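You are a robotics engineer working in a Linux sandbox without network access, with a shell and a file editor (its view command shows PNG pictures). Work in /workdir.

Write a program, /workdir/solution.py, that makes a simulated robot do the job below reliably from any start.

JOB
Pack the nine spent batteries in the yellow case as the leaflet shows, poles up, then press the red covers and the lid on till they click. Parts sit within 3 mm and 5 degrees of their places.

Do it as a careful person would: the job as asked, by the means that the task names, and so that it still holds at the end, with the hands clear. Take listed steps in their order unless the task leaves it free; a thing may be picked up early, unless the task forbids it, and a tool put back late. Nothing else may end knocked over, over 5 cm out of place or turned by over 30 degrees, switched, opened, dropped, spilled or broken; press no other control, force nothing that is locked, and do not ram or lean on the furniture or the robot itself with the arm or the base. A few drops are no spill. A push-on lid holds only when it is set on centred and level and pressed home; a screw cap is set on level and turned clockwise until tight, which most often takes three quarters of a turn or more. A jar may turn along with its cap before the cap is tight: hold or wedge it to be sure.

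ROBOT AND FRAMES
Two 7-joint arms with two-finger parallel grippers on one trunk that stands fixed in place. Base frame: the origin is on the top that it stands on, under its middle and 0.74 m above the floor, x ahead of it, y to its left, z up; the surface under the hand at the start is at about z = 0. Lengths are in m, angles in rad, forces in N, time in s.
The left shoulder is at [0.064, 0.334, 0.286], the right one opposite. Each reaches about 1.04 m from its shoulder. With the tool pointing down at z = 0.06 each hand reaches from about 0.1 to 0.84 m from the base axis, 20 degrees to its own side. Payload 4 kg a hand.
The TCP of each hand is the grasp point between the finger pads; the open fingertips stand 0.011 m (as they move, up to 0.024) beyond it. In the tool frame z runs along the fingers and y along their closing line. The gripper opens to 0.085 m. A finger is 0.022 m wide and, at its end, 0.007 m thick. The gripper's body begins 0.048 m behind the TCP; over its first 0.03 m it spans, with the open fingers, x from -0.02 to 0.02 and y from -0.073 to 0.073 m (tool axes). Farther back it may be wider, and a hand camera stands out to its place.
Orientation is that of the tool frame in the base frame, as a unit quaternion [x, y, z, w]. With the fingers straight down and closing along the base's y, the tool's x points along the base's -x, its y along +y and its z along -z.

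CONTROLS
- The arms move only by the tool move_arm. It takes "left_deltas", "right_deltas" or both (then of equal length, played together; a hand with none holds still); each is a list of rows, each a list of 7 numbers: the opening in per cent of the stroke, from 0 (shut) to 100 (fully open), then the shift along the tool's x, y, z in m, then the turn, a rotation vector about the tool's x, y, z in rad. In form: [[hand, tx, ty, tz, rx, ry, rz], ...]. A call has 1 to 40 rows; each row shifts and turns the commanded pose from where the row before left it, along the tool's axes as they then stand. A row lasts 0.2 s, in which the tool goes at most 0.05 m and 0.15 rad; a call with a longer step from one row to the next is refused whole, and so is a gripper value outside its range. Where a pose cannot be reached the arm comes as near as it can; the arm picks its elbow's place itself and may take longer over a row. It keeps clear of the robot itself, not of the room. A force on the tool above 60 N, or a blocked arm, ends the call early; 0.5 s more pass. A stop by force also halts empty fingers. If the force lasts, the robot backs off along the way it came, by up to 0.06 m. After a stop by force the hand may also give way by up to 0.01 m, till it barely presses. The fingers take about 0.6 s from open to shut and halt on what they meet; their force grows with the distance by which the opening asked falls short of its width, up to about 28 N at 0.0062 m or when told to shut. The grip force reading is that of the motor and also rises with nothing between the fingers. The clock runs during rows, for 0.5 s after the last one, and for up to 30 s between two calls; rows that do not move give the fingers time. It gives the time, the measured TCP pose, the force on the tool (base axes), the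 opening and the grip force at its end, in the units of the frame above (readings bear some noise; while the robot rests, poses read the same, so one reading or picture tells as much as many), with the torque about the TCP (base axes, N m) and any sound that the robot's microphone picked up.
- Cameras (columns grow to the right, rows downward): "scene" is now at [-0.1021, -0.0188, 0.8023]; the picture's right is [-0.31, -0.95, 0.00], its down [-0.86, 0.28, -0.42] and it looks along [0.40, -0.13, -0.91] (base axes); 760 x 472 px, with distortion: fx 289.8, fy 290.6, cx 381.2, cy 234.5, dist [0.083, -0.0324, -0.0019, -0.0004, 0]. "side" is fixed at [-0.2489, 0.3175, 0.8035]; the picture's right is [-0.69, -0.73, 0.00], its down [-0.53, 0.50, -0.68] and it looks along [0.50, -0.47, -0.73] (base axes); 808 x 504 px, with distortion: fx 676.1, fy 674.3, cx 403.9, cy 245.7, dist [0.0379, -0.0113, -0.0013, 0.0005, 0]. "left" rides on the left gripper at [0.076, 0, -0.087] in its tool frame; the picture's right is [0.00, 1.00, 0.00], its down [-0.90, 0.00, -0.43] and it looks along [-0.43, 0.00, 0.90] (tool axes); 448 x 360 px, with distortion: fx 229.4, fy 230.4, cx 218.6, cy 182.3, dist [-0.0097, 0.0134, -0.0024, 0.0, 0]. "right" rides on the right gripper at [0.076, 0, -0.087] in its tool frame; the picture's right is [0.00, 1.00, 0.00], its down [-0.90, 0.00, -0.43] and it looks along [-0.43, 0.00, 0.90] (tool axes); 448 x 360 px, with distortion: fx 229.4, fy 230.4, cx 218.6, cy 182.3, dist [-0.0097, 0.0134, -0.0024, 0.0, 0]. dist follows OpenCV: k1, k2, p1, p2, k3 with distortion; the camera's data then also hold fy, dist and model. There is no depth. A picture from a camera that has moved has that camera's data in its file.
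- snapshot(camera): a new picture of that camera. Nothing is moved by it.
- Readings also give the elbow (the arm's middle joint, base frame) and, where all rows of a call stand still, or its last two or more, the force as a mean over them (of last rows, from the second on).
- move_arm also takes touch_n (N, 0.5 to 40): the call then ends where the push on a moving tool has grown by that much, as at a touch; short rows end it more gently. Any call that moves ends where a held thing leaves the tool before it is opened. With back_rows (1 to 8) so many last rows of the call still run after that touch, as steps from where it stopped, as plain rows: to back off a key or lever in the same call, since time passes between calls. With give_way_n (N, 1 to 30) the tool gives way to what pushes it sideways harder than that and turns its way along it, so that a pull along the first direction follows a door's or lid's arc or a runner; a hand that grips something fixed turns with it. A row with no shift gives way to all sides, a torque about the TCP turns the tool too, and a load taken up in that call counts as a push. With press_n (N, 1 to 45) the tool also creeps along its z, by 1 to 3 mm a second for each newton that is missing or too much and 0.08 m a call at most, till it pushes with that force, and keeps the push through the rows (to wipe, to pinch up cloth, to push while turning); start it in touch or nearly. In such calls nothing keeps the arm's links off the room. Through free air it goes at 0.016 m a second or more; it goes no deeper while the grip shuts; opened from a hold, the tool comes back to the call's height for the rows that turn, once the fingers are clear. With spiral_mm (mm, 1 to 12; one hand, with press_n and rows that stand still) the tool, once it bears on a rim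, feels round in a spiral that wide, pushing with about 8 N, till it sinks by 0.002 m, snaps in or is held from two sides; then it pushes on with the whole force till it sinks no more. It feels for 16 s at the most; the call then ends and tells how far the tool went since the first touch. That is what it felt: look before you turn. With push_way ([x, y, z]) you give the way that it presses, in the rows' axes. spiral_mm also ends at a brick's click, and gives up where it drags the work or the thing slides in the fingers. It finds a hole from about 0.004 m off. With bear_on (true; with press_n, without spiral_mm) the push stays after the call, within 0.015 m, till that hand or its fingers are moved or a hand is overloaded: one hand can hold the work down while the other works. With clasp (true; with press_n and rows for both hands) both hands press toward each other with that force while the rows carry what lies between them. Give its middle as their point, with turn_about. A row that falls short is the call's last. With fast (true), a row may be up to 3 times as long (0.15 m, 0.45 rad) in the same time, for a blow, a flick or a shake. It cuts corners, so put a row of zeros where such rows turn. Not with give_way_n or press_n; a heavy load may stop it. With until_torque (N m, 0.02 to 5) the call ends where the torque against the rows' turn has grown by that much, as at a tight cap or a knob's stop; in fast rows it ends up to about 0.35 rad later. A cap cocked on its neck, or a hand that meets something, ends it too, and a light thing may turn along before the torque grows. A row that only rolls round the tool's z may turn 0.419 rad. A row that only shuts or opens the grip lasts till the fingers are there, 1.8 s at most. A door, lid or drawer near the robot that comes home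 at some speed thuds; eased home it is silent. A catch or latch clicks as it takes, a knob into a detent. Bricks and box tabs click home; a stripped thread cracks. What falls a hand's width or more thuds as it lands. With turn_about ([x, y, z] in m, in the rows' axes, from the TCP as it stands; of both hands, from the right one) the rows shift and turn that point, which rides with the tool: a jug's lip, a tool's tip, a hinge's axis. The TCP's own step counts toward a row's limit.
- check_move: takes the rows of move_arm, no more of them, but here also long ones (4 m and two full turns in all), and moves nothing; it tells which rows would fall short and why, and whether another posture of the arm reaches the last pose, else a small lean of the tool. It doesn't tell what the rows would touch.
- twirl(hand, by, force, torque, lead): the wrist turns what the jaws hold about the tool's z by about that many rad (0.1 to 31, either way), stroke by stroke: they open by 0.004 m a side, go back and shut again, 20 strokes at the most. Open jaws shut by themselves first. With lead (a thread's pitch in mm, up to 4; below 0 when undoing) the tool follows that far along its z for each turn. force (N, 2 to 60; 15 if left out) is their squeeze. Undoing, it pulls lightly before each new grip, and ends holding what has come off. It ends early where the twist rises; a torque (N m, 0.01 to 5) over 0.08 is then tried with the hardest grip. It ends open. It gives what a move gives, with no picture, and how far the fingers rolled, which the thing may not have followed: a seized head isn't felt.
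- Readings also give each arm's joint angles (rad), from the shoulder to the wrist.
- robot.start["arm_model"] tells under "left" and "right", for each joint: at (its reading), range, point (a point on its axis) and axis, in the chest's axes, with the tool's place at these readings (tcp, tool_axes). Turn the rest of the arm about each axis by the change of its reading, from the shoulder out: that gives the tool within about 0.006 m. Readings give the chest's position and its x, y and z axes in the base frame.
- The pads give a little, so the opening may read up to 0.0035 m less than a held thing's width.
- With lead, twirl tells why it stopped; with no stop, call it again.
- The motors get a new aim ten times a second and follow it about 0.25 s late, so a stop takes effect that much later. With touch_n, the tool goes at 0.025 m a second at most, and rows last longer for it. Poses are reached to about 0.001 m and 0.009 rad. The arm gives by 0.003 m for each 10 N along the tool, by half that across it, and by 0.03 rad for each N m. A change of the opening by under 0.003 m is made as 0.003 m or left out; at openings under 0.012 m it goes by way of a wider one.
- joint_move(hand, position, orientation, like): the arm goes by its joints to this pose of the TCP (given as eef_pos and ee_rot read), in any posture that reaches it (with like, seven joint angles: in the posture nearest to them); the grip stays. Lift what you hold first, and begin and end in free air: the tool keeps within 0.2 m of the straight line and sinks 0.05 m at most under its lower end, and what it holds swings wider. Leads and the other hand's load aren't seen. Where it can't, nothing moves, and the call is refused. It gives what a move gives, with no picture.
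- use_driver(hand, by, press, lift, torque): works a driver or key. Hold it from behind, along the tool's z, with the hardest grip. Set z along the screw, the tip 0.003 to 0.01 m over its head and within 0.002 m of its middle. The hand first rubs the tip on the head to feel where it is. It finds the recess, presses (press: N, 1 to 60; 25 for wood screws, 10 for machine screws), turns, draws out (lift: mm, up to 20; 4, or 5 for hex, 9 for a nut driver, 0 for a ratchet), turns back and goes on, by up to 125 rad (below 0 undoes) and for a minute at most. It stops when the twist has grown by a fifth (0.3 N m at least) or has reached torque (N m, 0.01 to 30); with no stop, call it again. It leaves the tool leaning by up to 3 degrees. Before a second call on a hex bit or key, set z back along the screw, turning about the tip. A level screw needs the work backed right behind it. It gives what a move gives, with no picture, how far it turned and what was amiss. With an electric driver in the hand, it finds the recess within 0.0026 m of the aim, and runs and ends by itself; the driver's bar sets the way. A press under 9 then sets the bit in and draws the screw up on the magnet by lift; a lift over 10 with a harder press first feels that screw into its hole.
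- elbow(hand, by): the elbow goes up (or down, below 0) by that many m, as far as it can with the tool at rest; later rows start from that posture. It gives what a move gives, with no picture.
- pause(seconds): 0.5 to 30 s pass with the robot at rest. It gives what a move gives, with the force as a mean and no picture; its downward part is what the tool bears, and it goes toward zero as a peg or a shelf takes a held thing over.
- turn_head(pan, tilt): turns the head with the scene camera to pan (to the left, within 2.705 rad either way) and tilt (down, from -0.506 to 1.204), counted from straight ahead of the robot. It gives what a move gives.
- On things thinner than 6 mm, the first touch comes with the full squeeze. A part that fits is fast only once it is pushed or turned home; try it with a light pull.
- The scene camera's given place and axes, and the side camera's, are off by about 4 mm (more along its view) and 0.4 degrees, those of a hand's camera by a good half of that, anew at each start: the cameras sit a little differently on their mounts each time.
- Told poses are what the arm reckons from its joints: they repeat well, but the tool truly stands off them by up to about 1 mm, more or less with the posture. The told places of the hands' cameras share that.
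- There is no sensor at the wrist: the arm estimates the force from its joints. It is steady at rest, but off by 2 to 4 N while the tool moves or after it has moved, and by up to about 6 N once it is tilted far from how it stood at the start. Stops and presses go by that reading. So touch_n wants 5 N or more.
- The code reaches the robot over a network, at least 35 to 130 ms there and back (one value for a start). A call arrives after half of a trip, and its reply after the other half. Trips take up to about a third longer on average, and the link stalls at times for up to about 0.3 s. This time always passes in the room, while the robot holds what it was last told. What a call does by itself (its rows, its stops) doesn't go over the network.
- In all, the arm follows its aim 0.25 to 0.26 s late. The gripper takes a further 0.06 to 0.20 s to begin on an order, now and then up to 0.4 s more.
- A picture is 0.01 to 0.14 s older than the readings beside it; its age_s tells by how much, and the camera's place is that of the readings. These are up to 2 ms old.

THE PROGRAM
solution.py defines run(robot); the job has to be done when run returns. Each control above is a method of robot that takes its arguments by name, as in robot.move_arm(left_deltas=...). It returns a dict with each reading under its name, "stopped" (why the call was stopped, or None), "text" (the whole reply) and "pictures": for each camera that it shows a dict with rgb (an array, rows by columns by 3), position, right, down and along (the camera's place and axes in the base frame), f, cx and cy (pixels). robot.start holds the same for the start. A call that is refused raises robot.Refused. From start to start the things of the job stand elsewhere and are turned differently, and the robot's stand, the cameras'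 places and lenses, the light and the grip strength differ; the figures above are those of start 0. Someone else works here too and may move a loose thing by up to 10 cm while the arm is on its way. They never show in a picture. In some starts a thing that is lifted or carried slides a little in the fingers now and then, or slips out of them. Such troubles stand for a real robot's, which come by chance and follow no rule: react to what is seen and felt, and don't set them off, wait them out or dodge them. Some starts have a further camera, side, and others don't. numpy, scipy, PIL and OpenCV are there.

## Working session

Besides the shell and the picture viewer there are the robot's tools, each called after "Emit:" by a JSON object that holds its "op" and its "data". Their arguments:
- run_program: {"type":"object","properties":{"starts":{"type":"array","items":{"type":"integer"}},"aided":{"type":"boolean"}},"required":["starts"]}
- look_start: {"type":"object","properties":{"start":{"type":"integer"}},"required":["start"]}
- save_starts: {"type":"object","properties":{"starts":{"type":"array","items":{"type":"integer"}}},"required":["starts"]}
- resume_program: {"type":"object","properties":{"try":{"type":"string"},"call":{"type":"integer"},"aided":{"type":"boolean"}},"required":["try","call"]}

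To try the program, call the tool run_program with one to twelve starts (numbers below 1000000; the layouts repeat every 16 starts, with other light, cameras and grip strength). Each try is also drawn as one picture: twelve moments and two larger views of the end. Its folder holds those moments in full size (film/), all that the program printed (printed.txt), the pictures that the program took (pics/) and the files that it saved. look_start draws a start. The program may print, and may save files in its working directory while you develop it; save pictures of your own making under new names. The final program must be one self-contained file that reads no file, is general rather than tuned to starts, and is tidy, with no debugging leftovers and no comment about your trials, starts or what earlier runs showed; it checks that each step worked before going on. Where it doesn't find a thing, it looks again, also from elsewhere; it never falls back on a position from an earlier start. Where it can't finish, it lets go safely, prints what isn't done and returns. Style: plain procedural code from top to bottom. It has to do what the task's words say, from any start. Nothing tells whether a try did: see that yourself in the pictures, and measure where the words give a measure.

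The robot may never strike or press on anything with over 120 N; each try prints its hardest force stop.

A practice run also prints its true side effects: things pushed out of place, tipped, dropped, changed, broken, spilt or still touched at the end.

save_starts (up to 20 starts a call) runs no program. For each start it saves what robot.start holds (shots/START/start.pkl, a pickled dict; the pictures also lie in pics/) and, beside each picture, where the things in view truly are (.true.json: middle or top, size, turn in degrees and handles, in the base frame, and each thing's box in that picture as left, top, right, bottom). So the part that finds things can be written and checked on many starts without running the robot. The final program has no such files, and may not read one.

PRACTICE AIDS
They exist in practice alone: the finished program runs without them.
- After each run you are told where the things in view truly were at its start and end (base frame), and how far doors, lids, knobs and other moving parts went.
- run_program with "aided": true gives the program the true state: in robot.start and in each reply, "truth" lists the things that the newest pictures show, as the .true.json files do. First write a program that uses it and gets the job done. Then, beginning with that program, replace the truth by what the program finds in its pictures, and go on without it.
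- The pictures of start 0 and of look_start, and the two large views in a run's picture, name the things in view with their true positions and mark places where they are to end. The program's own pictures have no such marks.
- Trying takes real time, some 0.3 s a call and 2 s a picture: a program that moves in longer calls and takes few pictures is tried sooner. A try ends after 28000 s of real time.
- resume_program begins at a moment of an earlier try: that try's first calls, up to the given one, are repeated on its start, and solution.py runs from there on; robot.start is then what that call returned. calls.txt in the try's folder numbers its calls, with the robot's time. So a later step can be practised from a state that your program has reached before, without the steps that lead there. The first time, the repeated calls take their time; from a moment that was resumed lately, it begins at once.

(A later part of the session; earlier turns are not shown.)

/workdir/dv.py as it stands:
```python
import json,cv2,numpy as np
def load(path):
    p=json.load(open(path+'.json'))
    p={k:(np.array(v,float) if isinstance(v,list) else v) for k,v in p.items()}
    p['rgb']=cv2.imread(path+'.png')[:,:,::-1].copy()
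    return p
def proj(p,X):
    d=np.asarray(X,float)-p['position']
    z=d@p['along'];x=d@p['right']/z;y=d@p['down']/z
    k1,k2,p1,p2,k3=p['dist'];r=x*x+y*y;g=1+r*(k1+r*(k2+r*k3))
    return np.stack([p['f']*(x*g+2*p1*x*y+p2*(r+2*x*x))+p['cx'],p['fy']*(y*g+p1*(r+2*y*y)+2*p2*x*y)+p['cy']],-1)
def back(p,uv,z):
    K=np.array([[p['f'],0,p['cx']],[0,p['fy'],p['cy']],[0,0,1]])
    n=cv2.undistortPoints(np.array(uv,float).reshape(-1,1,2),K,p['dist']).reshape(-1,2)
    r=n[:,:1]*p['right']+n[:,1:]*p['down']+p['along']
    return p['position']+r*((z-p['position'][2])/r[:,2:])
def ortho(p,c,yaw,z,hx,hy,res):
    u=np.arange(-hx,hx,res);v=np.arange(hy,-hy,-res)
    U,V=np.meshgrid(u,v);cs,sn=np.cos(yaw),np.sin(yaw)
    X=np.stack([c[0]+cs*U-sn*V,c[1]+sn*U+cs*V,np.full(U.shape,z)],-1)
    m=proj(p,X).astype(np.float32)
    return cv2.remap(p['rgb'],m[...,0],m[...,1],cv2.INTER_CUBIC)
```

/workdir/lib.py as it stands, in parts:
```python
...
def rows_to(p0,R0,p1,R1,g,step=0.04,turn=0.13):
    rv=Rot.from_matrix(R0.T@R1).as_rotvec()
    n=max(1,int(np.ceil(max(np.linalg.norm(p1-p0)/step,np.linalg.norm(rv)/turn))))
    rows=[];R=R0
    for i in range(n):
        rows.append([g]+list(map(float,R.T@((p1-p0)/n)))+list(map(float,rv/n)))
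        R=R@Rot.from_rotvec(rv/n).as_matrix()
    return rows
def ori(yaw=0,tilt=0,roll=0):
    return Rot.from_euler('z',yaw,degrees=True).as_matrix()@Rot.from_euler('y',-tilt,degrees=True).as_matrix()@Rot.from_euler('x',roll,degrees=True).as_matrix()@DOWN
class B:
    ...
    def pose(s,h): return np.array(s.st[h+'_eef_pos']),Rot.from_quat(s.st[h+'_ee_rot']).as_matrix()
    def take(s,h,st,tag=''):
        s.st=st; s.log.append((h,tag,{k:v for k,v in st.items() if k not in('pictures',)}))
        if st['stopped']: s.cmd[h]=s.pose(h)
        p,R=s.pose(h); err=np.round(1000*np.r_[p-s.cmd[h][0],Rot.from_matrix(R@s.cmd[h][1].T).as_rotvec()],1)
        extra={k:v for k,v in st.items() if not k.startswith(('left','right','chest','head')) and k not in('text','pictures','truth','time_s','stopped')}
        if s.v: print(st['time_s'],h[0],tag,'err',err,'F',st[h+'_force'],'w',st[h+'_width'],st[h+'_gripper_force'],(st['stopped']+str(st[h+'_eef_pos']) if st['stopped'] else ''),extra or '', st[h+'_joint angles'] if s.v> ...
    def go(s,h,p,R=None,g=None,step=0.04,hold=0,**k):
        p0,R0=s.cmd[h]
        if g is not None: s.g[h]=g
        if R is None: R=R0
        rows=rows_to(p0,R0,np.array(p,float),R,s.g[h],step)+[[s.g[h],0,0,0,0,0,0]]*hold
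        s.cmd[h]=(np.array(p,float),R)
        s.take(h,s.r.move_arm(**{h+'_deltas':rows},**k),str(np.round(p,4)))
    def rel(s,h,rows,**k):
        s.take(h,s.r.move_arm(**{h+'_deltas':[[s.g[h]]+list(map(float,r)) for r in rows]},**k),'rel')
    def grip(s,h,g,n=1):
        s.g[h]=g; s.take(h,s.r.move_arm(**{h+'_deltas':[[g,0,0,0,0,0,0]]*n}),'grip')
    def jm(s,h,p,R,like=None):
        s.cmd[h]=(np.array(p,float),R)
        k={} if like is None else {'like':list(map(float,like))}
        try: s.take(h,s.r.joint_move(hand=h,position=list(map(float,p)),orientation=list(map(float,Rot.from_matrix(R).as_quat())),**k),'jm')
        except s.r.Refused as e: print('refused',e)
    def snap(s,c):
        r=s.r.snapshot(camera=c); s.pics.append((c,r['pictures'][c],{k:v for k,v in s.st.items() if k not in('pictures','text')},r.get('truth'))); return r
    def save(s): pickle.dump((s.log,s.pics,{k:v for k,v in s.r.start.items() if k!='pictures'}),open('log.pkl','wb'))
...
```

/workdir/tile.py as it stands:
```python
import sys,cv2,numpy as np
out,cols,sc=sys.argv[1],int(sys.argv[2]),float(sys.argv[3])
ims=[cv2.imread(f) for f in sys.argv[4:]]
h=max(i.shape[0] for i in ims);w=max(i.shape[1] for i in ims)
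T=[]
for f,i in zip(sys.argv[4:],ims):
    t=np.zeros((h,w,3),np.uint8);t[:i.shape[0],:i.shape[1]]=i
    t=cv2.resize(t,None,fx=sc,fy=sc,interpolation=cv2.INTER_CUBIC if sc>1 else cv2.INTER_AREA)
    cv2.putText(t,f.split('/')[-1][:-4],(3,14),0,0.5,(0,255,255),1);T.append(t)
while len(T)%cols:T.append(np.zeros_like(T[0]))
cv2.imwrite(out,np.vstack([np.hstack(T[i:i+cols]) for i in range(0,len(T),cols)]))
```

View /workdir/v/a.png

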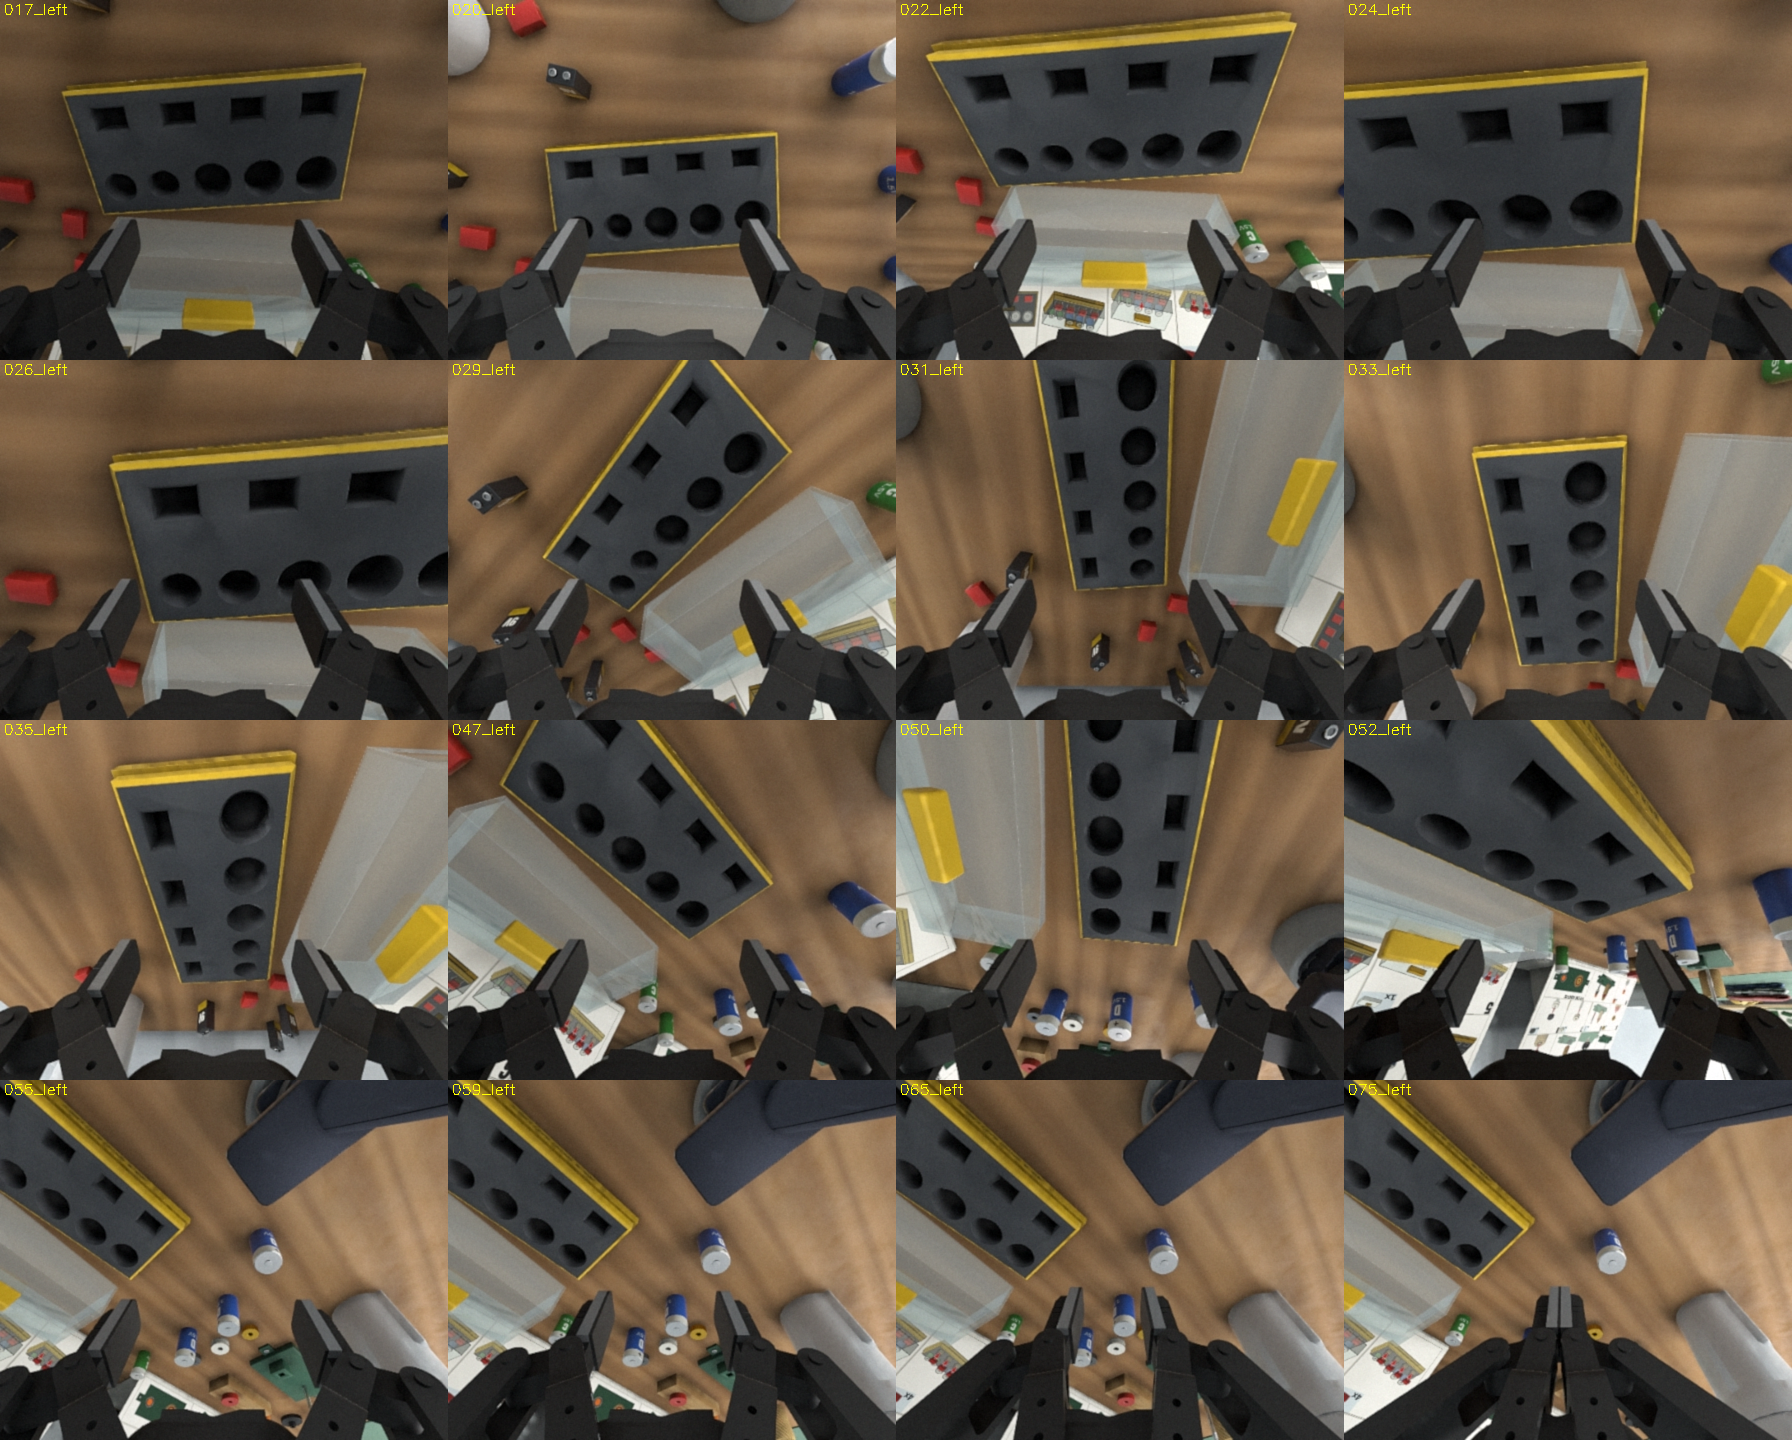

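```bash
cd /workdir; cat > ba.py <<'EOF'
import pickle,sys
from dv import *
from scipy.spatial.transform import Rotation as Rot
from scipy.optimize import least_squares
from scipy.ndimage import map_coordinates
np.set_printoptions(precision=2,suppress=True,linewidth=200)
log,pics,st=pickle.load(open(sys.argv[1],'rb'))
V=[p for c,p,s,t in pics if c=='left'][:17]
def corr(p,c):
    R=np.stack([p['right'],p['down'],p['along']],1);u,_,vt=np.linalg.svd(R);R=u@vt
    q=dict(p);q['position']=p['position']+R@c[:3]*1e-3
    R=R@Rot.from_rotvec(c[3:]*1e-3).as_matrix();q['right'],q['down'],q['along']=R.T;return q
# params mm: x,y,yaw(mrad), a,b, znear,zfar, zp, 5 round x, yr, rD, rC, 4 rect x, yb, ha,hb
names='x y yaw a b znear zfar zp r0 r1 r2 r3 r4 yr rD rC b0 b1 b2 b3 yb ha hb'.split()
g=np.array([234,-97,-1501,111,52,33,33,33,-86,-40,5,49,88,27,17.5,14,-82.5,-27.5,27.5,82.5,-33,13.8,9.3])
def model(g,cam):
    P=[];N=[];K=[]
    c,s=np.cos(g[2]/1e3),np.sin(g[2]/1e3);R=np.array([[c,-s,0],[s,c,0],[0,0,1]]);o=np.array([g[0],g[1],0])
    def rect(cx,cy,a,b,z,k,n,m):
        for sx in(-1,1):
            for t in np.linspace(-.8,.8,m):P.append([cx+sx*a,cy+t*b,z]);N.append([sx,0,0]);K.append(k)
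            for t in np.linspace(-.9 if k==0 else -.7,.9 if k==0 else .7,n):P.append([cx+t*a,cy+sx*b,z]);N.append([0,sx,0]);K.append(k)
    rect(0,0,g[3],g[4],g[5],0,60,30)
    for i in range(5):
        r=g[14] if i<3 else g[15]
        for t in np.arange(32)*np.pi/16:P.append([g[8+i]+r*np.cos(t),g[13]+r*np.sin(t),g[7]]);N.append([np.cos(t),np.sin(t),0]);K.append(1)
    for i in range(4):rect(g[16+i],g[20],g[21],g[22],g[7],2,8,6)
    P=(np.array(P)@R.T+o)/1e3;N=np.array(N)@R.T;K=np.array(K)
    d=cam['position']-P;f=(d*N).sum(1)/np.linalg.norm(d,axis=1)
    P[(K==0)&(f<0),2]=g[6]/1e3
    return P,N,K,f
def measure(p,P,N,K,f,rng):
    im=p['rgb'].astype(np.float32);Y=(im[...,0]+im[...,1])/2-im[...,2];L=im.mean(2)
    uv=proj(p,P);t=proj(p,P+np.cross(N,[0,0,1])*1e-4)-uv;t/=np.linalg.norm(t,axis=1)[:,None]
    n=np.stack([t[:,1],-t[:,0]],1);n*=np.sign(((proj(p,P+N*1e-4)-uv)*n).sum(1))[:,None]
    s=np.arange(-rng,rng+.01,.25);S=uv[:,None]+s[None,:,None]*n[:,None]
    pr=np.where((K==0)[:,None],sum(map_coordinates(Y,[S[...,1]+k*t[:,1:],S[...,0]+k*t[:,:1]],order=1) for k in(-1,0,1)),sum(map_coordinates(L,[S[...,1]+k*t[:,1:],S[...,0]+k*t[:,:1]],order=1) for k in(-1,0,1)))/3
    from scipy.ndimage import gaussian_filter1d
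    gr=gaussian_filter1d(pr,2.0,axis=1,order=1)*4
    i=gr[:,1:-1].argmax(1)+1;a,b,c=[gr[np.arange(len(i)),i+k] for k in(-1,0,1)]
    off=s[i]+.25*np.clip(.5*(a-c)/(a-2*b+c-1e-9),-1,1)
    ok=(b>np.where(K==0,15,7))&(uv>6).all(1)&(uv<[442,300]).all(1)&((K==0)|(f>0.1))&(abs(off)<rng-.5)&((uv[:,1]<212)|(abs(uv[:,0]-215)<70))&((P-p['position'])@p['along']>.03)
    return uv+off[:,None]*n,n,ok
c=np.zeros(6);j=np.zeros((len(V),6))
for it,rng in enumerate((8,5,3,2.5,2.5)):
    M=[]
    for p,jj in zip(V,j):
        q=corr(p,c+jj);P,N,K,f=model(g,q);M.append(measure(q,P,N,K,f,rng))
    free=np.arange(len(g)) if it>0 else np.arange(3)
    def res(x):
        gg=g.copy();gg[free]=x[:len(free)];cc=x[len(free):len(free)+6];J=x[len(free)+6:].reshape(-1,6) if it>2 else j
        r=[]
        for p,jj,(m,n,ok) in zip(V,J,M):
            q=corr(p,cc+jj);r.append((((proj(q,model(gg,q)[0])-m)*n).sum(1))[ok]/.2)
        return np.concatenate(r+[cc/[2,2,2,4,4,4],(J/[.1,.1,.1,.3,.3,.3]).ravel()])
    x0=np.r_[g[free],c,j.ravel() if it>2 else []]
    if it==4: break
    sol=least_squares(res,x0,loss='soft_l1',max_nfev=6 if it<3 else 3)
    g[free]=sol.x[:len(free)];c=sol.x[len(free):len(free)+6]
    if it>2:j=sol.x[len(free)+6:].reshape(-1,6)
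    print(it,np.median(abs(sol.fun))*.2,c,dict(zip(names,np.round(g,2).tolist())))
print(j)
EOF
time python3 ba.py runs/005_start0/log.pkl
```

```text
0 0.6035485241015741 [ 2.49 -2.22 -0.35 -0.24 -2.81  0.15] {'x': 233.42, 'y': -96.35, 'yaw': -1499.29, 'a': 111.0, 'b': 52.0, 'znear': 33.0, 'zfar': 33.0, 'zp': 33.0, 'r0': -86.0, 'r1': -40.0, 'r2': 5.0, 'r3': 49.0, 'r4': 88.0, 'yr': 27.0, 'rD': 17.5, 'rC': 14.0, 'b0': -82.5, 'b1': -27.5, 'b2': 27.5, 'b3': 82.5, 'yb': -33.0, 'ha': 13.8, 'hb': 9.3}
1 0.29859229412800053 [ 2.33 -1.77 -1.03 -0.33 -2.74 -0.06] {'x': 233.77, 'y': -96.6, 'yaw': -1499.5, 'a': 111.57, 'b': 52.39, 'znear': 32.7, 'zfar': 32.6, 'zp': 32.89, 'r0': -86.2, 'r1': -40.19, 'r2': 5.36, 'r3': 49.15, 'r4': 88.19, 'yr': 26.68, 'rD': 17.36, 'rC': 13.73, 'b0': -82.44, 'b1': -27.59, 'b2': 27.55, 'b3': 82.48, 'yb': -33.24, 'ha': 13.83, 'hb': 8.88}
2 0.17793742541146637 [ 1.4  -2.04 -4.21 -2.95  1.56 -0.95] {'x': 233.82, 'y': -96.79, 'yaw': -1498.81, 'a': 113.38, 'b': 53.39, 'znear': 32.35, 'zfar': 32.07, 'zp': 32.51, 'r0': -87.98, 'r1': -40.83, 'r2': 5.86, 'r3': 50.11, 'r4': 90.01, 'yr': 27.03, 'rD': 17.53, 'rC': 13.78, 'b0': -83.52, 'b1': -27.9, 'b2': 28.02, 'b3': 83.74, 'yb': -33.9, 'ha': 13.67, 'hb': 9.1}
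3 0.11371434484350265 [ 1.53 -2.02 -4.34 -2.95  1.52 -0.95] {'x': 233.86, 'y': -96.72, 'yaw': -1498.82, 'a': 113.38, 'b': 53.43, 'znear': 32.46, 'zfar': 32.08, 'zp': 32.42, 'r0': -88.03, 'r1': -40.9, 'r2': 5.95, 'r3': 50.1, 'r4': 89.96, 'yr': 27.0, 'rD': 17.48, 'rC': 13.65, 'b0': -83.56, 'b1': -27.78, 'b2': 27.96, 'b3': 83.76, 'yb': -33.82, 'ha': 13.65, 'hb': 8.99}
[[ 0.12 -0.01 -0.13  0.01  0.03  0.03]
 [ 0.17  0.28 -0.05 -0.08  0.06 -0.  ]
 [ 0.52  0.06  1.04 -0.04  0.14 -0.  ]
 [-0.29 -0.03  0.21  0.01 -0.06 -0.03]
 [-0.01  0.05 -0.01  0.    0.    0.02]
 [ 0.15 -0.23 -0.39  0.08  0.04  0.02]
 [-0.13 -0.03 -0.08  0.01 -0.04 -0.  ]
 [ 0.01 -0.06  0.07  0.01 -0.   -0.  ]
 [-0.34 -0.24  0.08  0.06 -0.1  -0.01]
 [-0.08  0.09  0.01 -0.03 -0.03 -0.01]
 [ 0.1   0.01 -0.19 -0.    0.02  0.  ]
 [ 0.16  0.02 -0.04 -0.02  0.04  0.02]
 [-0.39  0.04 -0.16 -0.04 -0.11 -0.04]
 [-0.14  0.16 -0.02 -0.05 -0.02 -0.03]
 [ 0.77 -0.16 -0.12  0.05  0.22  0.06]
 [-0.31  0.08 -0.08 -0.   -0.09  0.  ]
 [-0.19 -0.03 -0.25  0.03 -0.12 -0.03]]
real	0m9.816s
user	0m10.847s
sys	0m0.122s
```

```bash
cd /workdir; cat > solution.py <<'EOF'
import sys; sys.path.insert(0,'/workdir')
from lib import *
def run(robot):
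    b=B(robot,1); h='left'
    c=np.array([0.2339,-0.0967]); a=-1.4988; ad=np.degrees(a)
    def W(x,y,z): return [c[0]+np.cos(a)*x-np.sin(a)*y,c[1]+np.sin(a)*x+np.cos(a)*y,z]
    def q(*A,**k):
        b.v=0; b.go(*A,**k); b.v=1
    # finger tip against table
    q(h,[0.33,0.09,0.12],ori(-45),g=40)
    q(h,[0.29,0.07,0.04],ori(-90))
    b.go(h,[0.29,0.07,0.01],touch_n=6)
    b.take(h,robot.pause(seconds=0.5),'pause'); print(b.pose(h)[0])
    q(h,[0.29,0.07,0.13],ori(-90),g=70)
    # D
    q(h,[0.218,0.164,0.13],ori(ad),hold=1); b.snap(h)
    q(h,[0.218,0.164,0.061],hold=2); b.snap(h)
    b.grip(h,0); b.snap(h)
    b.go(h,[0.218,0.164,0.14],hold=1); b.snap(h)
    q(h,W(-0.088,0.027,0.14))
    for dx,dy in[(0,0),(0.001,0),(0.002,0),(-0.001,0),(-0.002,0),(0,0.0015),(0,-0.0015),(0,0)]:
        q(h,W(-0.088+dx,0.027+dy,0.098),ori(ad),hold=2); b.snap(h); print(dx,dy)
        b.go(h,W(-0.088+dx,0.027+dy,0.055),step=0.005,touch_n=6)
    b.snap(h)
    b.grip(h,60); q(h,W(-0.088,0.027,0.14),ori(ad),hold=1); print([(t['name'],t['centre'],t['tilt']) for t in b.snap(h)['truth'] if 'case' in t['name'] or 'large' in t['name']])
    # block
    q(h,[0.119,-0.191,0.13],ori(-102),g=50,hold=1); b.snap(h)
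    b.go(h,[0.119,-0.191,0.056],hold=2); b.snap(h)
    b.grip(h,0); b.snap(h)
    b.go(h,[0.119,-0.191,0.13],hold=1); b.snap(h)
    q(h,W(0.028,-0.034,0.13),ori(ad))
    for dx,dy in[(0,0),(0.001,0),(0.002,0),(-0.001,0),(-0.002,0),(0,0.0015),(0,-0.0015),(0,0)]:
        q(h,W(0.028+dx,-0.034+dy,0.093),ori(ad),hold=2); b.snap(h); print(dx,dy)
        b.go(h,W(0.028+dx,-0.034+dy,0.05),step=0.005,touch_n=6)
    b.snap(h)
    b.grip(h,45); q(h,W(0.028,-0.034,0.13),ori(ad),hold=1); print([(t['name'],t['centre'],t['tilt']) for t in b.snap(h)['truth'] if 'case' in t['name'] or 'block' in t['name']])
    b.save()
EOF
```

```text
(no output)
```

Emit:
{"op": "run_program", "data": {"starts": [0], "aided": true}}

```text
start 0: the program ran to its end; ended at 72 s after 79 calls; force stops 0; side effects: none; picture: runs/006_start0/film.png
truly, at the start (base frame, m): battery case middle [0.234, -0.097, 0.017], turned -86.0 degrees; large round battery middle [0.11, 0.103, 0.031], turned -165.0 degrees; large round battery middle [0.218, 0.164, 0.031], turned -66.0 degrees; large round battery middle [0.324, 0.18, 0.031], turned -179.0 degrees; medium round battery middle [0.395, 0.075, 0.025], turned -170.0 degrees; medium round battery middle [0.439, 0.169, 0.025], turned 140.0 degrees; block battery middle [0.119, -0.191, 0.024], turned -102.0 degrees; block battery middle [0.34, -0.417, 0.024], turned 126.0 degrees; block battery middle [0.214, -0.335, 0.024], turned -127.0 degrees; block battery middle [0.351, -0.35, 0.024], turned 132.0 degrees; pole cover middle [0.39, -0.257, 0.007], turned 70.0 degrees; pole cover middle [0.05, -0.241, 0.007], turned 112.0 degrees; pole cover middle [0.327, -0.258, 0.007], turned -14.0 degrees; pole cover middle [0.284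, -0.311, 0.007], turned 80.0 degrees; battery case lid middle [0.389, -0.095, 0.043], turned -94.0 degrees; battery leaflet middle [0.577, -0.105, 0.133], turned -90.0 degrees
truly, at the end (base frame, m): battery case middle [0.234, -0.097, 0.017], turned -86.0 degrees; large round battery middle [0.11, 0.103, 0.031], turned -165.0 degrees; large round battery middle [0.254, -0.007, 0.039], turned -66.0 degrees; large round battery middle [0.324, 0.18, 0.031], turned -179.0 degrees; medium round battery middle [0.395, 0.075, 0.025], turned -170.0 degrees; medium round battery middle [0.439, 0.169, 0.025], turned 140.0 degrees; block battery middle [0.202, -0.12, 0.044], turned -86.0 degrees; block battery middle [0.34, -0.417, 0.024], turned 126.0 degrees; block battery middle [0.214, -0.335, 0.024], turned -127.0 degrees; block battery middle [0.351, -0.35, 0.024], turned 132.0 degrees; pole cover middle [0.39, -0.257, 0.007], turned 70.0 degrees; pole cover middle [0.05, -0.241, 0.007], turned 112.0 degrees; pole cover middle [0.327, -0.258, 0.007], turned -14.0 degrees; pole cover middle [0.284, -0.311, 0.007], turned 80.0 degrees; battery case lid middle [0.389, -0.095, 0.043], turned -94.0 degrees; battery leaflet middle [0.577, -0.105, 0.133], turned -90.0 degrees
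(left hand): the force on the tool changed by as much as was asked; the commanded pose now lies on the row's line, as far along as the tool got[0.2026, -0.1257, 0.088] {'stopped in row 3 (left hand)': "the force on the tool changed by as much as was asked; the commanded pose now lies on the row's line, as far along as the tool got"} 
-0.002 0
62.3 l [ 0.2019 -0.1251  0.05  ] err [0. 0. 0. 0. 0. 0.] F [0.3, -0.3, 0.3] w 0.0168 27.8 stopped in row 3 (left hand): the force on the tool changed by as much as was asked; the commanded pose now lies on the row's line, as far along as the tool got[0.2008, -0.1254, 0.0878] {'stopped in row 3 (left hand)': "the force on the tool changed by as much as was asked; the commanded pose now lies on the row's line, as far along as the tool got"} 
0 0.0015
64.7 l [ 0.2035 -0.127   0.05  ] err [0. 0. 0. 0. 0. 0.] F [1.1, 0.1, 1.6] w 0.0168 28.0 stopped in row 3 (left hand): the force on the tool changed by as much as was asked; the commanded pose now lies on the row's line, as far along as the tool got[0.2038, -0.127, 0.0879] {'stopped in row 3 (left hand)': "the force on the tool changed by as much as was asked; the commanded pose now lies on the row's line, as far along as the tool got"} 
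0 -0.0015
67.2 l [ 0.2005 -0.1272  0.05  ] err [0. 0. 0. 0. 0. 0.] F [0.5, -1.4, 0.6] w 0.0168 27.9 stopped in row 3 (left hand): the force on the tool changed by as much as was asked; the commanded pose now lies on the row's line, as far along as the tool got[0.2013, -0.1273, 0.0876] {'stopped in row 3 (left hand)': "the force on the tool changed by as much as was asked; the commanded pose now lies on the row's line, as far along as the tool got"} 
0 0
69.6 l [ 0.202  -0.1271  0.05  ] err [0. 0. 0. 0. 0. 0.] F [0.6, 0.2, 0.7] w 0.0168 27.5 stopped in row 3 (left hand): the force on the tool changed by as much as was asked; the commanded pose now lies on the row's line, as far along as the tool got[0.2015, -0.127, 0.0876] {'stopped in row 3 (left hand)': "the force on the tool changed by as much as was asked; the commanded pose now lies on the row's line, as far along as the tool got"} 
70.8 l grip err [ 0.   0.  -0.1  0.   0.   0. ] F [0.7, -0.1, -0.1] w 0.038 0.1   
[('battery case', [0.234, -0.097, 0.017], 0), ('block battery', [0.202, -0.12, 0.044], 62), ('block battery', [0.34, -0.417, 0.024], 0), ('block battery', [0.214, -0.335, 0.024], 0), ('block battery', [0.351, -0.35, 0.024], 0), ('battery case lid', [0.389, -0.095, 0.043], 0)]
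```

```bash
cd /workdir; cat $(ls -d runs/* | tail -1)/printed.txt | head -26 | sed 's/(the readings are from after the stop); the commanded pose is now the measured one//' | cut -c1-300
```

```text
5.8 l [0.29 0.07 0.01] err [0. 0. 0. 0. 0. 0.] F [-0.2, 0.9, 2.6] w 0.0344 0.1 stopped in row 1 (left hand): the force on the tool changed by as much as was asked; the commanded pose now lies on the row's line, as far along as the tool got[0.2904, 0.0703, 0.0233] {'stopped in row 1 (left hand)': "th
6.9 l pause err [ 0.2 -0.1  0.  -2.8 -0.  -0. ] F [-0.1, 0.6, 2.0] w 0.0344 0.1   
[0.2906 0.0702 0.0233]
12.6 l grip err [ 0.6  0.4 -0.1 -5.5 -3.  -4.1] F [1.1, 0.0, -0.9] w 0.0328 27.3   
13.9 l [0.218 0.164 0.14 ] err [-0.4  1.3 -0.6 -5.5 -3.  -4.1] F [1.4, 1.4, -0.7] w 0.0328 27.7   
0 0
19.3 l [ 0.2545 -0.007   0.055 ] err [0. 0. 0. 0. 0. 0.] F [0.2, 0.0, 1.9] w 0.0328 28.0 stopped in row 8 (left hand): the force on the tool changed by as much as was asked; the commanded pose now lies on the row's line, as far along as the tool got[0.2541, -0.0068, 0.0688] {'stopped in row 8 (left 
0.001 0
22.7 l [ 0.2546 -0.008   0.055 ] err [0. 0. 0. 0. 0. 0.] F [0.7, 1.1, -0.8] w 0.0328 27.6 stopped in row 8 (left hand): the force on the tool changed by as much as was asked; the commanded pose now lies on the row's line, as far along as the tool got[0.2547, -0.0073, 0.0691] {'stopped in row 8 (left
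0.002 0
25.1 l [ 0.2546 -0.009   0.055 ] err [0. 0. 0. 0. 0. 0.] F [0.5, 0.4, -1.5] w 0.0328 27.7 stopped in row 3 (left hand): the force on the tool changed by as much as was asked; the commanded pose now lies on the row's line, as far along as the tool got[0.2541, -0.0086, 0.0926] {'stopped in row 3 (left
-0.001 0
28.5 l [ 0.2544 -0.006   0.055 ] err [0. 0. 0. 0. 0. 0.] F [0.5, 0.5, 1.6] w 0.0328 27.5 stopped in row 8 (left hand): the force on the tool changed by as much as was asked; the commanded pose now lies on the row's line, as far along as the tool got[0.2546, -0.0069, 0.069] {'stopped in row 8 (left h
-0.002 0
31.0 l [ 0.2544 -0.005   0.055 ] err [0. 0. 0. 0. 0. 0.] F [-1.0, -0.9, -0.7] w 0.0328 27.5 stopped in row 3 (left hand): the force on the tool changed by as much as was asked; the commanded pose now lies on the row's line, as far along as the tool got[0.2547, -0.0055, 0.092] {'stopped in row 3 (lef
0 0.0015
34.4 l [ 0.256  -0.0069  0.055 ] err [0. 0. 0. 0. 0. 0.] F [-1.0, 0.1, -0.1] w 0.0328 27.1 stopped in row 8 (left hand): the force on the tool changed by as much as was asked; the commanded pose now lies on the row's line, as far along as the tool got[0.255, -0.0066, 0.0689] {'stopped in row 8 (left
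0 -0.0015
37.7 l [ 0.253  -0.0071  0.055 ] err [0. 0. 0. 0. 0. 0.] F [0.8, 0.3, 0.4] w 0.0328 27.5 stopped in row 8 (left hand): the force on the tool changed by as much as was asked; the commanded pose now lies on the row's line, as far along as the tool got[0.2536, -0.0068, 0.069] {'stopped in row 8 (left h
0 0
41.1 l [ 0.2545 -0.007   0.055 ] err [0. 0. 0. 0. 0. 0.] F [-0.5, 0.3, 1.9] w 0.0328 27.7 stopped in row 8 (left hand): the force on the tool changed by as much as was asked; the commanded pose now lies on the row's line, as far along as the tool got[0.2546, -0.0069, 0.0687] {'stopped in row 8 (left
42.2 l grip err [0. 0. 0. 0. 0. 0.] F [-0.3, 0.0, 1.2] w 0.0512 0.0   
[('battery case', [0.234, -0.097, 0.017], 0), ('large round battery', [0.11, 0.103, 0.031], 0), ('large round battery', [0.254, -0.007, 0.039], 0), ('large round battery', [0.324, 0.18, 0.031], 0), ('battery case lid', [0.389, -0.095, 0.043], 0)]
46.6 l [ 0.119 -0.191  0.056] err [ 7.   8.2 -0.9 -0.3 -2.8 16.9] F [-0.9, 2.0, 0.6] w 0.042 0.0   
47.8 l grip err [ 6.9  8.2 -0.8 -0.3 -2.8 16.9] F [-1.1, 1.9, 0.8] w 0.0172 27.9   
49.0 l [ 0.119 -0.191  0.13 ] err [ 6.7  8.3 -0.7 -0.3 -2.8 16.9] F [0.8, -0.1, -0.7] w 0.0172 27.9   
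```

```bash
cd /workdir/runs/006_start0/pics; python3 /workdir/tile.py /workdir/v/a.png 4 1.0 $(ls 0*_left.png | sed -n '2,6p;14,20p')
```

```text
(no output)
```

View /workdir/v/a.png

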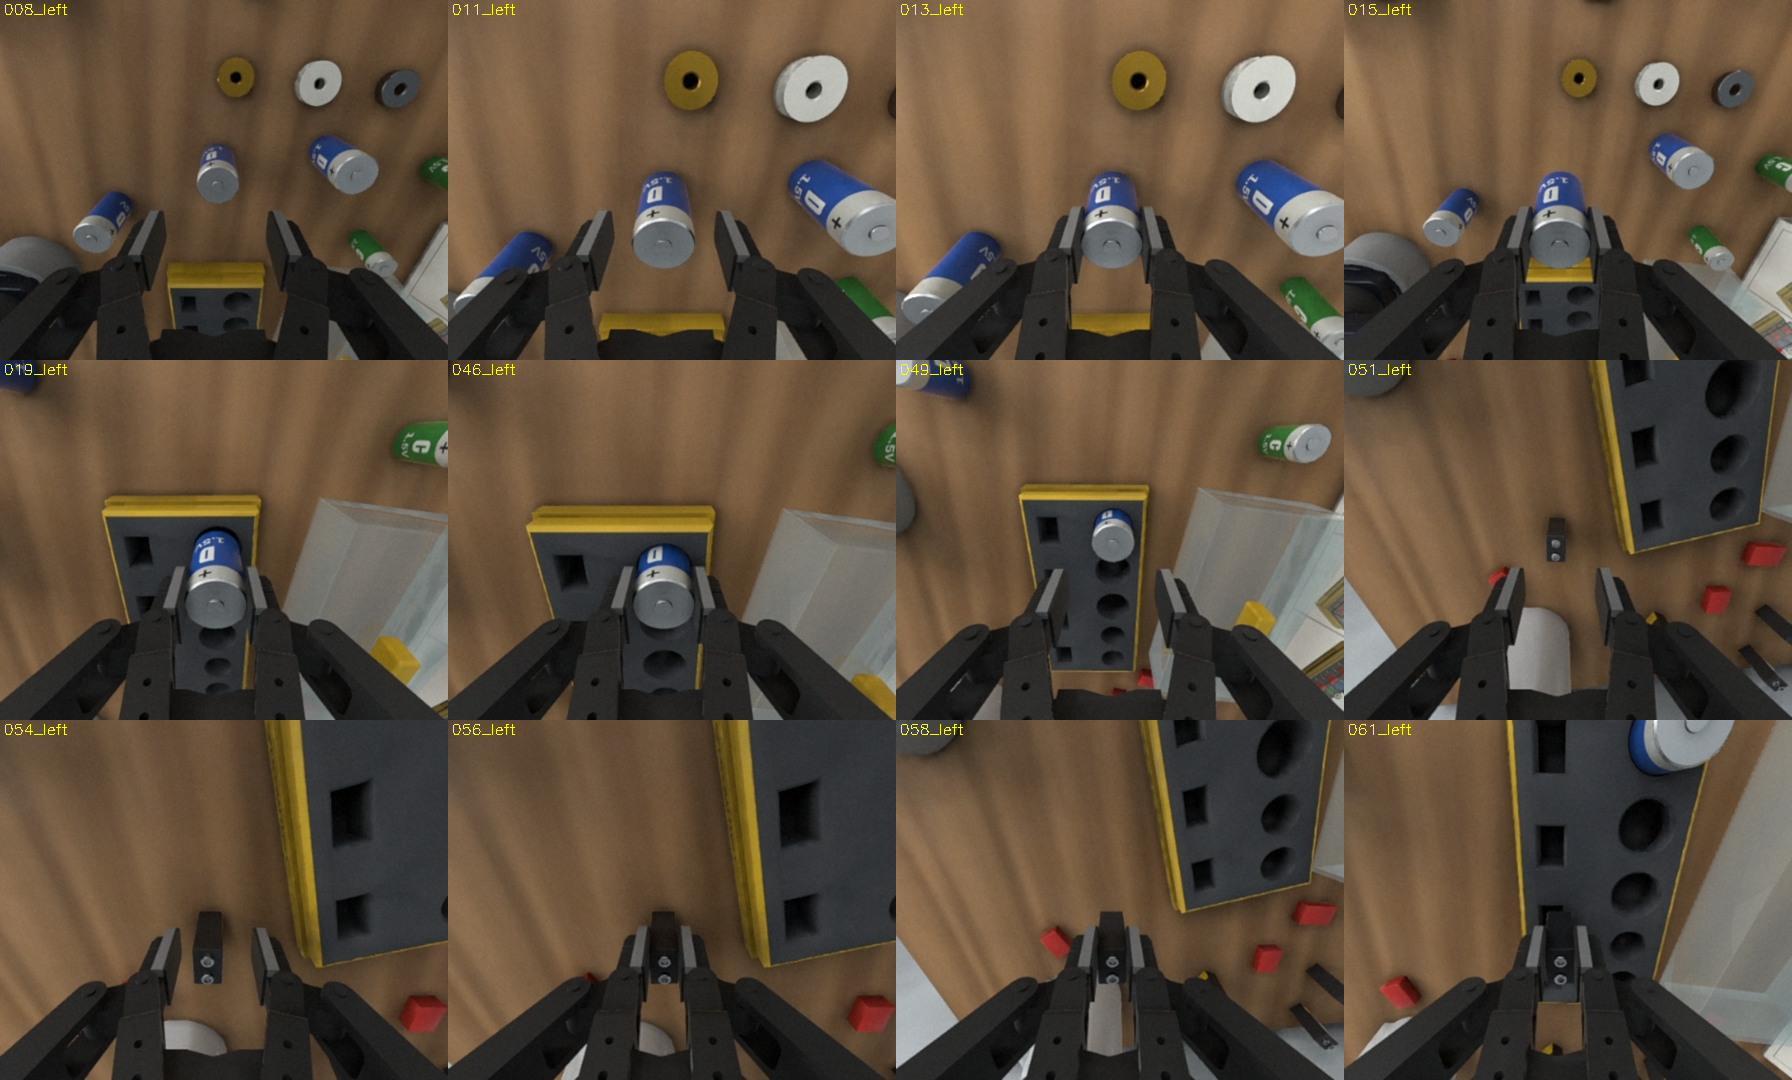

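```bash
cd /workdir; python3 - <<'EOF'
s=open('lib.py').read()
s=s.replace("(st['stopped']+str(st[h+'_eef_pos']) if st['stopped'] else '')","('STOP '+st['stopped'][8:60]+str(st[h+'_eef_pos']) if st['stopped'] else '')").replace("not k.startswith(('left','right','chest','head'))","not k.startswith(('left','right','chest','head','stopped'))")
s=s.replace("        extra={k","        if abs(err).max()>15 or abs(err[:3]).max()>4: print('SHORT',err); s.cmd[h]=s.pose(h)\n        extra={k")
open('lib.py','w').write(s)
EOF
cat > solution.py <<'EOF'
import sys; sys.path.insert(0,'/workdir')
from lib import *
def run(robot):
    b=B(robot,1); h='left'
    c=np.array([0.2339,-0.0967]); a=-1.4988; ad=np.degrees(a)
    def W(x,y,z): return [c[0]+np.cos(a)*x-np.sin(a)*y,c[1]+np.sin(a)*x+np.cos(a)*y,z]
    def q(*A,**k):
        b.v=0; b.go(*A,**k); b.v=1
    def tr(*n): print([(t['name'],t['centre'],t['yaw'],t['tilt']) for t in b.snap(h)['truth'] if any(k in t['name'] for k in n)])
    b.v=2; b.jm('right',[0.42,-0.37,0.40],ori(-90),[0.1,0.1,0,1.5,0,1.5,1.6]); b.v=1
    # block
    q(h,[0.119,-0.191,0.13],ori(-102),g=50,hold=1); b.snap(h)
    b.go(h,[0.119,-0.191,0.056],hold=2); b.snap(h)
    b.grip(h,0); b.snap(h)
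    q(h,[0.119,-0.191,0.13],hold=1); b.snap(h)
    q(h,W(0.028,-0.034,0.13),ori(ad))
    for dx,dy in[(0,0),(0.001,0),(0.002,0),(-0.001,0),(-0.002,0),(0,0.001),(0,-0.001),(0,0.002),(0,-0.002),(0,0)]:
        q(h,W(0.028+dx,-0.034+dy,0.093),ori(ad),hold=2); b.snap(h); print(dx,dy,end=' ')
        b.go(h,W(0.028+dx,-0.034+dy,0.05),step=0.005,touch_n=6)
    b.snap(h)
    b.grip(h,45); q(h,W(0.028,-0.034,0.13),ori(ad),hold=1); tr('case','block')
    # cover
    q(h,[0.15,-0.2,0.13],ori(-68),g=50,hold=1); b.snap(h)
    q(h,[0.05,-0.241,0.13],ori(-68,20),g=50,hold=1); b.snap(h)
    print(robot.check_move(left_deltas=rows_to(*b.cmd[h],np.array([0.05,-0.241,0.026]),ori(-68,20),50))['text'])
    q(h,[0.25,-0.2,0.13],ori(-68),g=50,hold=1)
    q(h,[0.284,-0.311,0.13],ori(-100),g=50,hold=1); b.snap(h)
    b.go(h,[0.284,-0.311,0.026],hold=2); b.snap(h)
    b.grip(h,0); b.snap(h)
    q(h,[0.284,-0.311,0.13],hold=1); b.snap(h)
    q(h,W(0.028,-0.034,0.13),ori(ad),hold=1); b.snap(h)
    for dx,dy in[(0.002,0),(-0.002,0),(0,0.002),(0,-0.002),(0.001,0),(-0.001,0),(0,0.001),(0,-0.001),(0,0)]:
        q(h,W(0.028+dx,-0.034+dy,0.087),ori(ad),hold=2); b.snap(h); print(dx,dy,end=' ')
        b.go(h,W(0.028+dx,-0.034+dy,0.06),step=0.003,touch_n=5)
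    b.snap(h)
    for n in (8,14,20):
        b.rel(h,[[0,0,0,0,0,0]]*5,press_n=n); print(b.pose(h)[0])
    print(b.st['text'][:200],b.st['text'][-300:])
    b.cmd[h]=b.pose(h)
    b.grip(h,45); q(h,W(0.028,-0.034,0.13),ori(ad),hold=1); tr('case','block','cover')
    b.save()
EOF
```

```text
(no output)
```

Emit:
{"op": "run_program", "data": {"starts": [0], "aided": true}}

```text
start 0: the program ran to its end; ended at 98 s after 94 calls; force stops 0; side effects: none; picture: runs/007_start0/film.png
truly, at the start (base frame, m): battery case middle [0.234, -0.097, 0.017], turned -86.0 degrees; large round battery middle [0.11, 0.103, 0.031], turned -165.0 degrees; large round battery middle [0.218, 0.164, 0.031], turned -66.0 degrees; large round battery middle [0.324, 0.18, 0.031], turned -179.0 degrees; medium round battery middle [0.395, 0.075, 0.025], turned -170.0 degrees; medium round battery middle [0.439, 0.169, 0.025], turned 140.0 degrees; block battery middle [0.119, -0.191, 0.024], turned -102.0 degrees; block battery middle [0.34, -0.417, 0.024], turned 126.0 degrees; block battery middle [0.214, -0.335, 0.024], turned -127.0 degrees; block battery middle [0.351, -0.35, 0.024], turned 132.0 degrees; pole cover middle [0.39, -0.257, 0.007], turned 70.0 degrees; pole cover middle [0.05, -0.241, 0.007], turned 112.0 degrees; pole cover middle [0.327, -0.258, 0.007], turned -14.0 degrees; pole cover middle [0.284, -0.311, 0.007], turned 80.0 degrees; battery case lid middle [0.389, -0.095, 0.043], turned -94.0 degrees; battery leaflet middle [0.577, -0.105, 0.133], turned -90.0 degrees
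truly, at the end (base frame, m): battery case middle [0.234, -0.097, 0.017], turned -86.0 degrees; large round battery middle [0.11, 0.103, 0.031], turned -165.0 degrees; large round battery middle [0.218, 0.164, 0.031], turned -66.0 degrees; large round battery middle [0.324, 0.18, 0.031], turned -179.0 degrees; medium round battery middle [0.395, 0.075, 0.025], turned -170.0 degrees; medium round battery middle [0.439, 0.169, 0.025], turned 140.0 degrees; block battery middle [0.202, -0.128, 0.032], turned -86.0 degrees; block battery middle [0.34, -0.417, 0.024], turned 126.0 degrees; block battery middle [0.214, -0.335, 0.024], turned -127.0 degrees; block battery middle [0.351, -0.35, 0.024], turned 132.0 degrees; pole cover middle [0.39, -0.257, 0.007], turned 70.0 degrees; pole cover middle [0.05, -0.241, 0.007], turned 112.0 degrees; pole cover middle [0.327, -0.258, 0.007], turned -14.0 degrees; pole cover middle [0.284, -0.311, 0.007], turned 80.0 degrees; battery case lid middle [0.389, -0.095, 0.043], turned -94.0 degrees; battery leaflet middle [0.577, -0.105, 0.133], turned -90.0 degrees
272  0.06  ] err [0. 0. 0. 0. 0. 0.] F [0.3, 0.4, 0.0] w 0.0 17.7 STOP in row 4 (left hand): the force on the tool changed [0.2006, -0.1269, 0.0802]  
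0.001 0 80.4 l [ 0.2021 -0.1281  0.06  ] err [0. 0. 0. 0. 0. 0.] F [0.4, -0.2, 0.9] w 0.0 18.3 STOP in row 4 (left hand): the force on the tool changed [0.2024, -0.1284, 0.08]  
-0.001 0 83.1 l [ 0.2019 -0.1261  0.06  ] err [0. 0. 0. 0. 0. 0.] F [1.6, 1.2, -0.3] w 0.0 18.2 STOP in row 4 (left hand): the force on the tool changed [0.2017, -0.1257, 0.0799]  
0 0.001 85.7 l [ 0.203 -0.127  0.06 ] err [0. 0. 0. 0. 0. 0.] F [0.9, 1.2, 1.6] w 0.0 22.2 STOP in row 4 (left hand): the force on the tool changed [0.2028, -0.1275, 0.0801]  
0 -0.001 88.4 l [ 0.201  -0.1271  0.06  ] err [0. 0. 0. 0. 0. 0.] F [1.1, 0.3, 0.3] w 0.0 17.6 STOP in row 4 (left hand): the force on the tool changed [0.201, -0.1263, 0.0799]  
0 0 91.0 l [ 0.202  -0.1271  0.06  ] err [0. 0. 0. 0. 0. 0.] F [-0.7, 0.1, 0.0] w 0.0 17.6 STOP in row 4 (left hand): the force on the tool changed [0.2024, -0.1275, 0.0801]  
92.6 l rel err [ 0.  -0.1 -0.3 -1.5  1.4  0. ] F [-0.9, 2.4, 8.7] w 0.0 18.2   
[ 0.2024 -0.1276  0.0798]
94.2 l rel err [ 0.  -0.2 -0.5 -1.5  1.4  0. ] F [-1.1, 3.7, 13.2] w 0.0 17.5   
[ 0.2024 -0.1277  0.0796]
95.8 l rel err [ 0.   0.  -0.6 -4.2 -1.6  0. ] F [0.0, 4.5, 18.9] w 0.0 18.3   
[ 0.2024 -0.1275  0.0795]
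time_s: 95.8
left_eef_pos: [0.2024, -0.1275, 0.0795]
left_ee_rot: [0.683, 0.731, -0.001, 0.001]
left_force: [0.0, 4.5, 18.9]
left_mean force: [-0.78, 5.1, 18.92]
left_wrist_torque: [0.17, -0.17, 0.03]  [-0.087, 0.11, 0.035, 1.443, -0.007, 1.587, 1.688]
right_elbow: [0.106, -0.339, 0.7039]
left joints allow a turn about the tool's z of: [0.698, -6.283]
chest position: [0.0001, -0.0, 0.2859]
chest axes: [[1.0, 0.0, 0.0001], [0.0, 1.0, -0.0001], [-0.0001, 0.0001, 1.0]]
head pan, tilt: [-0.314, 1.14]
97.2 l grip err [-0.1 -0.1 -0.2  2.7  2.9 -0. ] F [-0.1, -0.3, -2.0] w 0.038 0.1   
SHORT [-0.4 -0.5 -9.9  7.1 -1.2  5.8]
[('battery case', [0.234, -0.097, 0.017], -86.0, 0), ('block battery', [0.202, -0.128, 0.032], -86.0, 0), ('block battery', [0.34, -0.417, 0.024], 126.0, 0), ('block battery', [0.214, -0.335, 0.024], -127.0, 0), ('block battery', [0.351, -0.35, 0.024], 132.0, 0), ('pole cover', [0.39, -0.257, 0.007], 70.0, 0), ('pole cover', [0.05, -0.241, 0.007], 112.0, 0), ('pole cover', [0.327, -0.258, 0.007], -14.0, 0), ('pole cover', [0.284, -0.311, 0.007], 80.0, 0), ('battery case lid', [0.389, -0.095, 0.043], -94.0, 0)]
```

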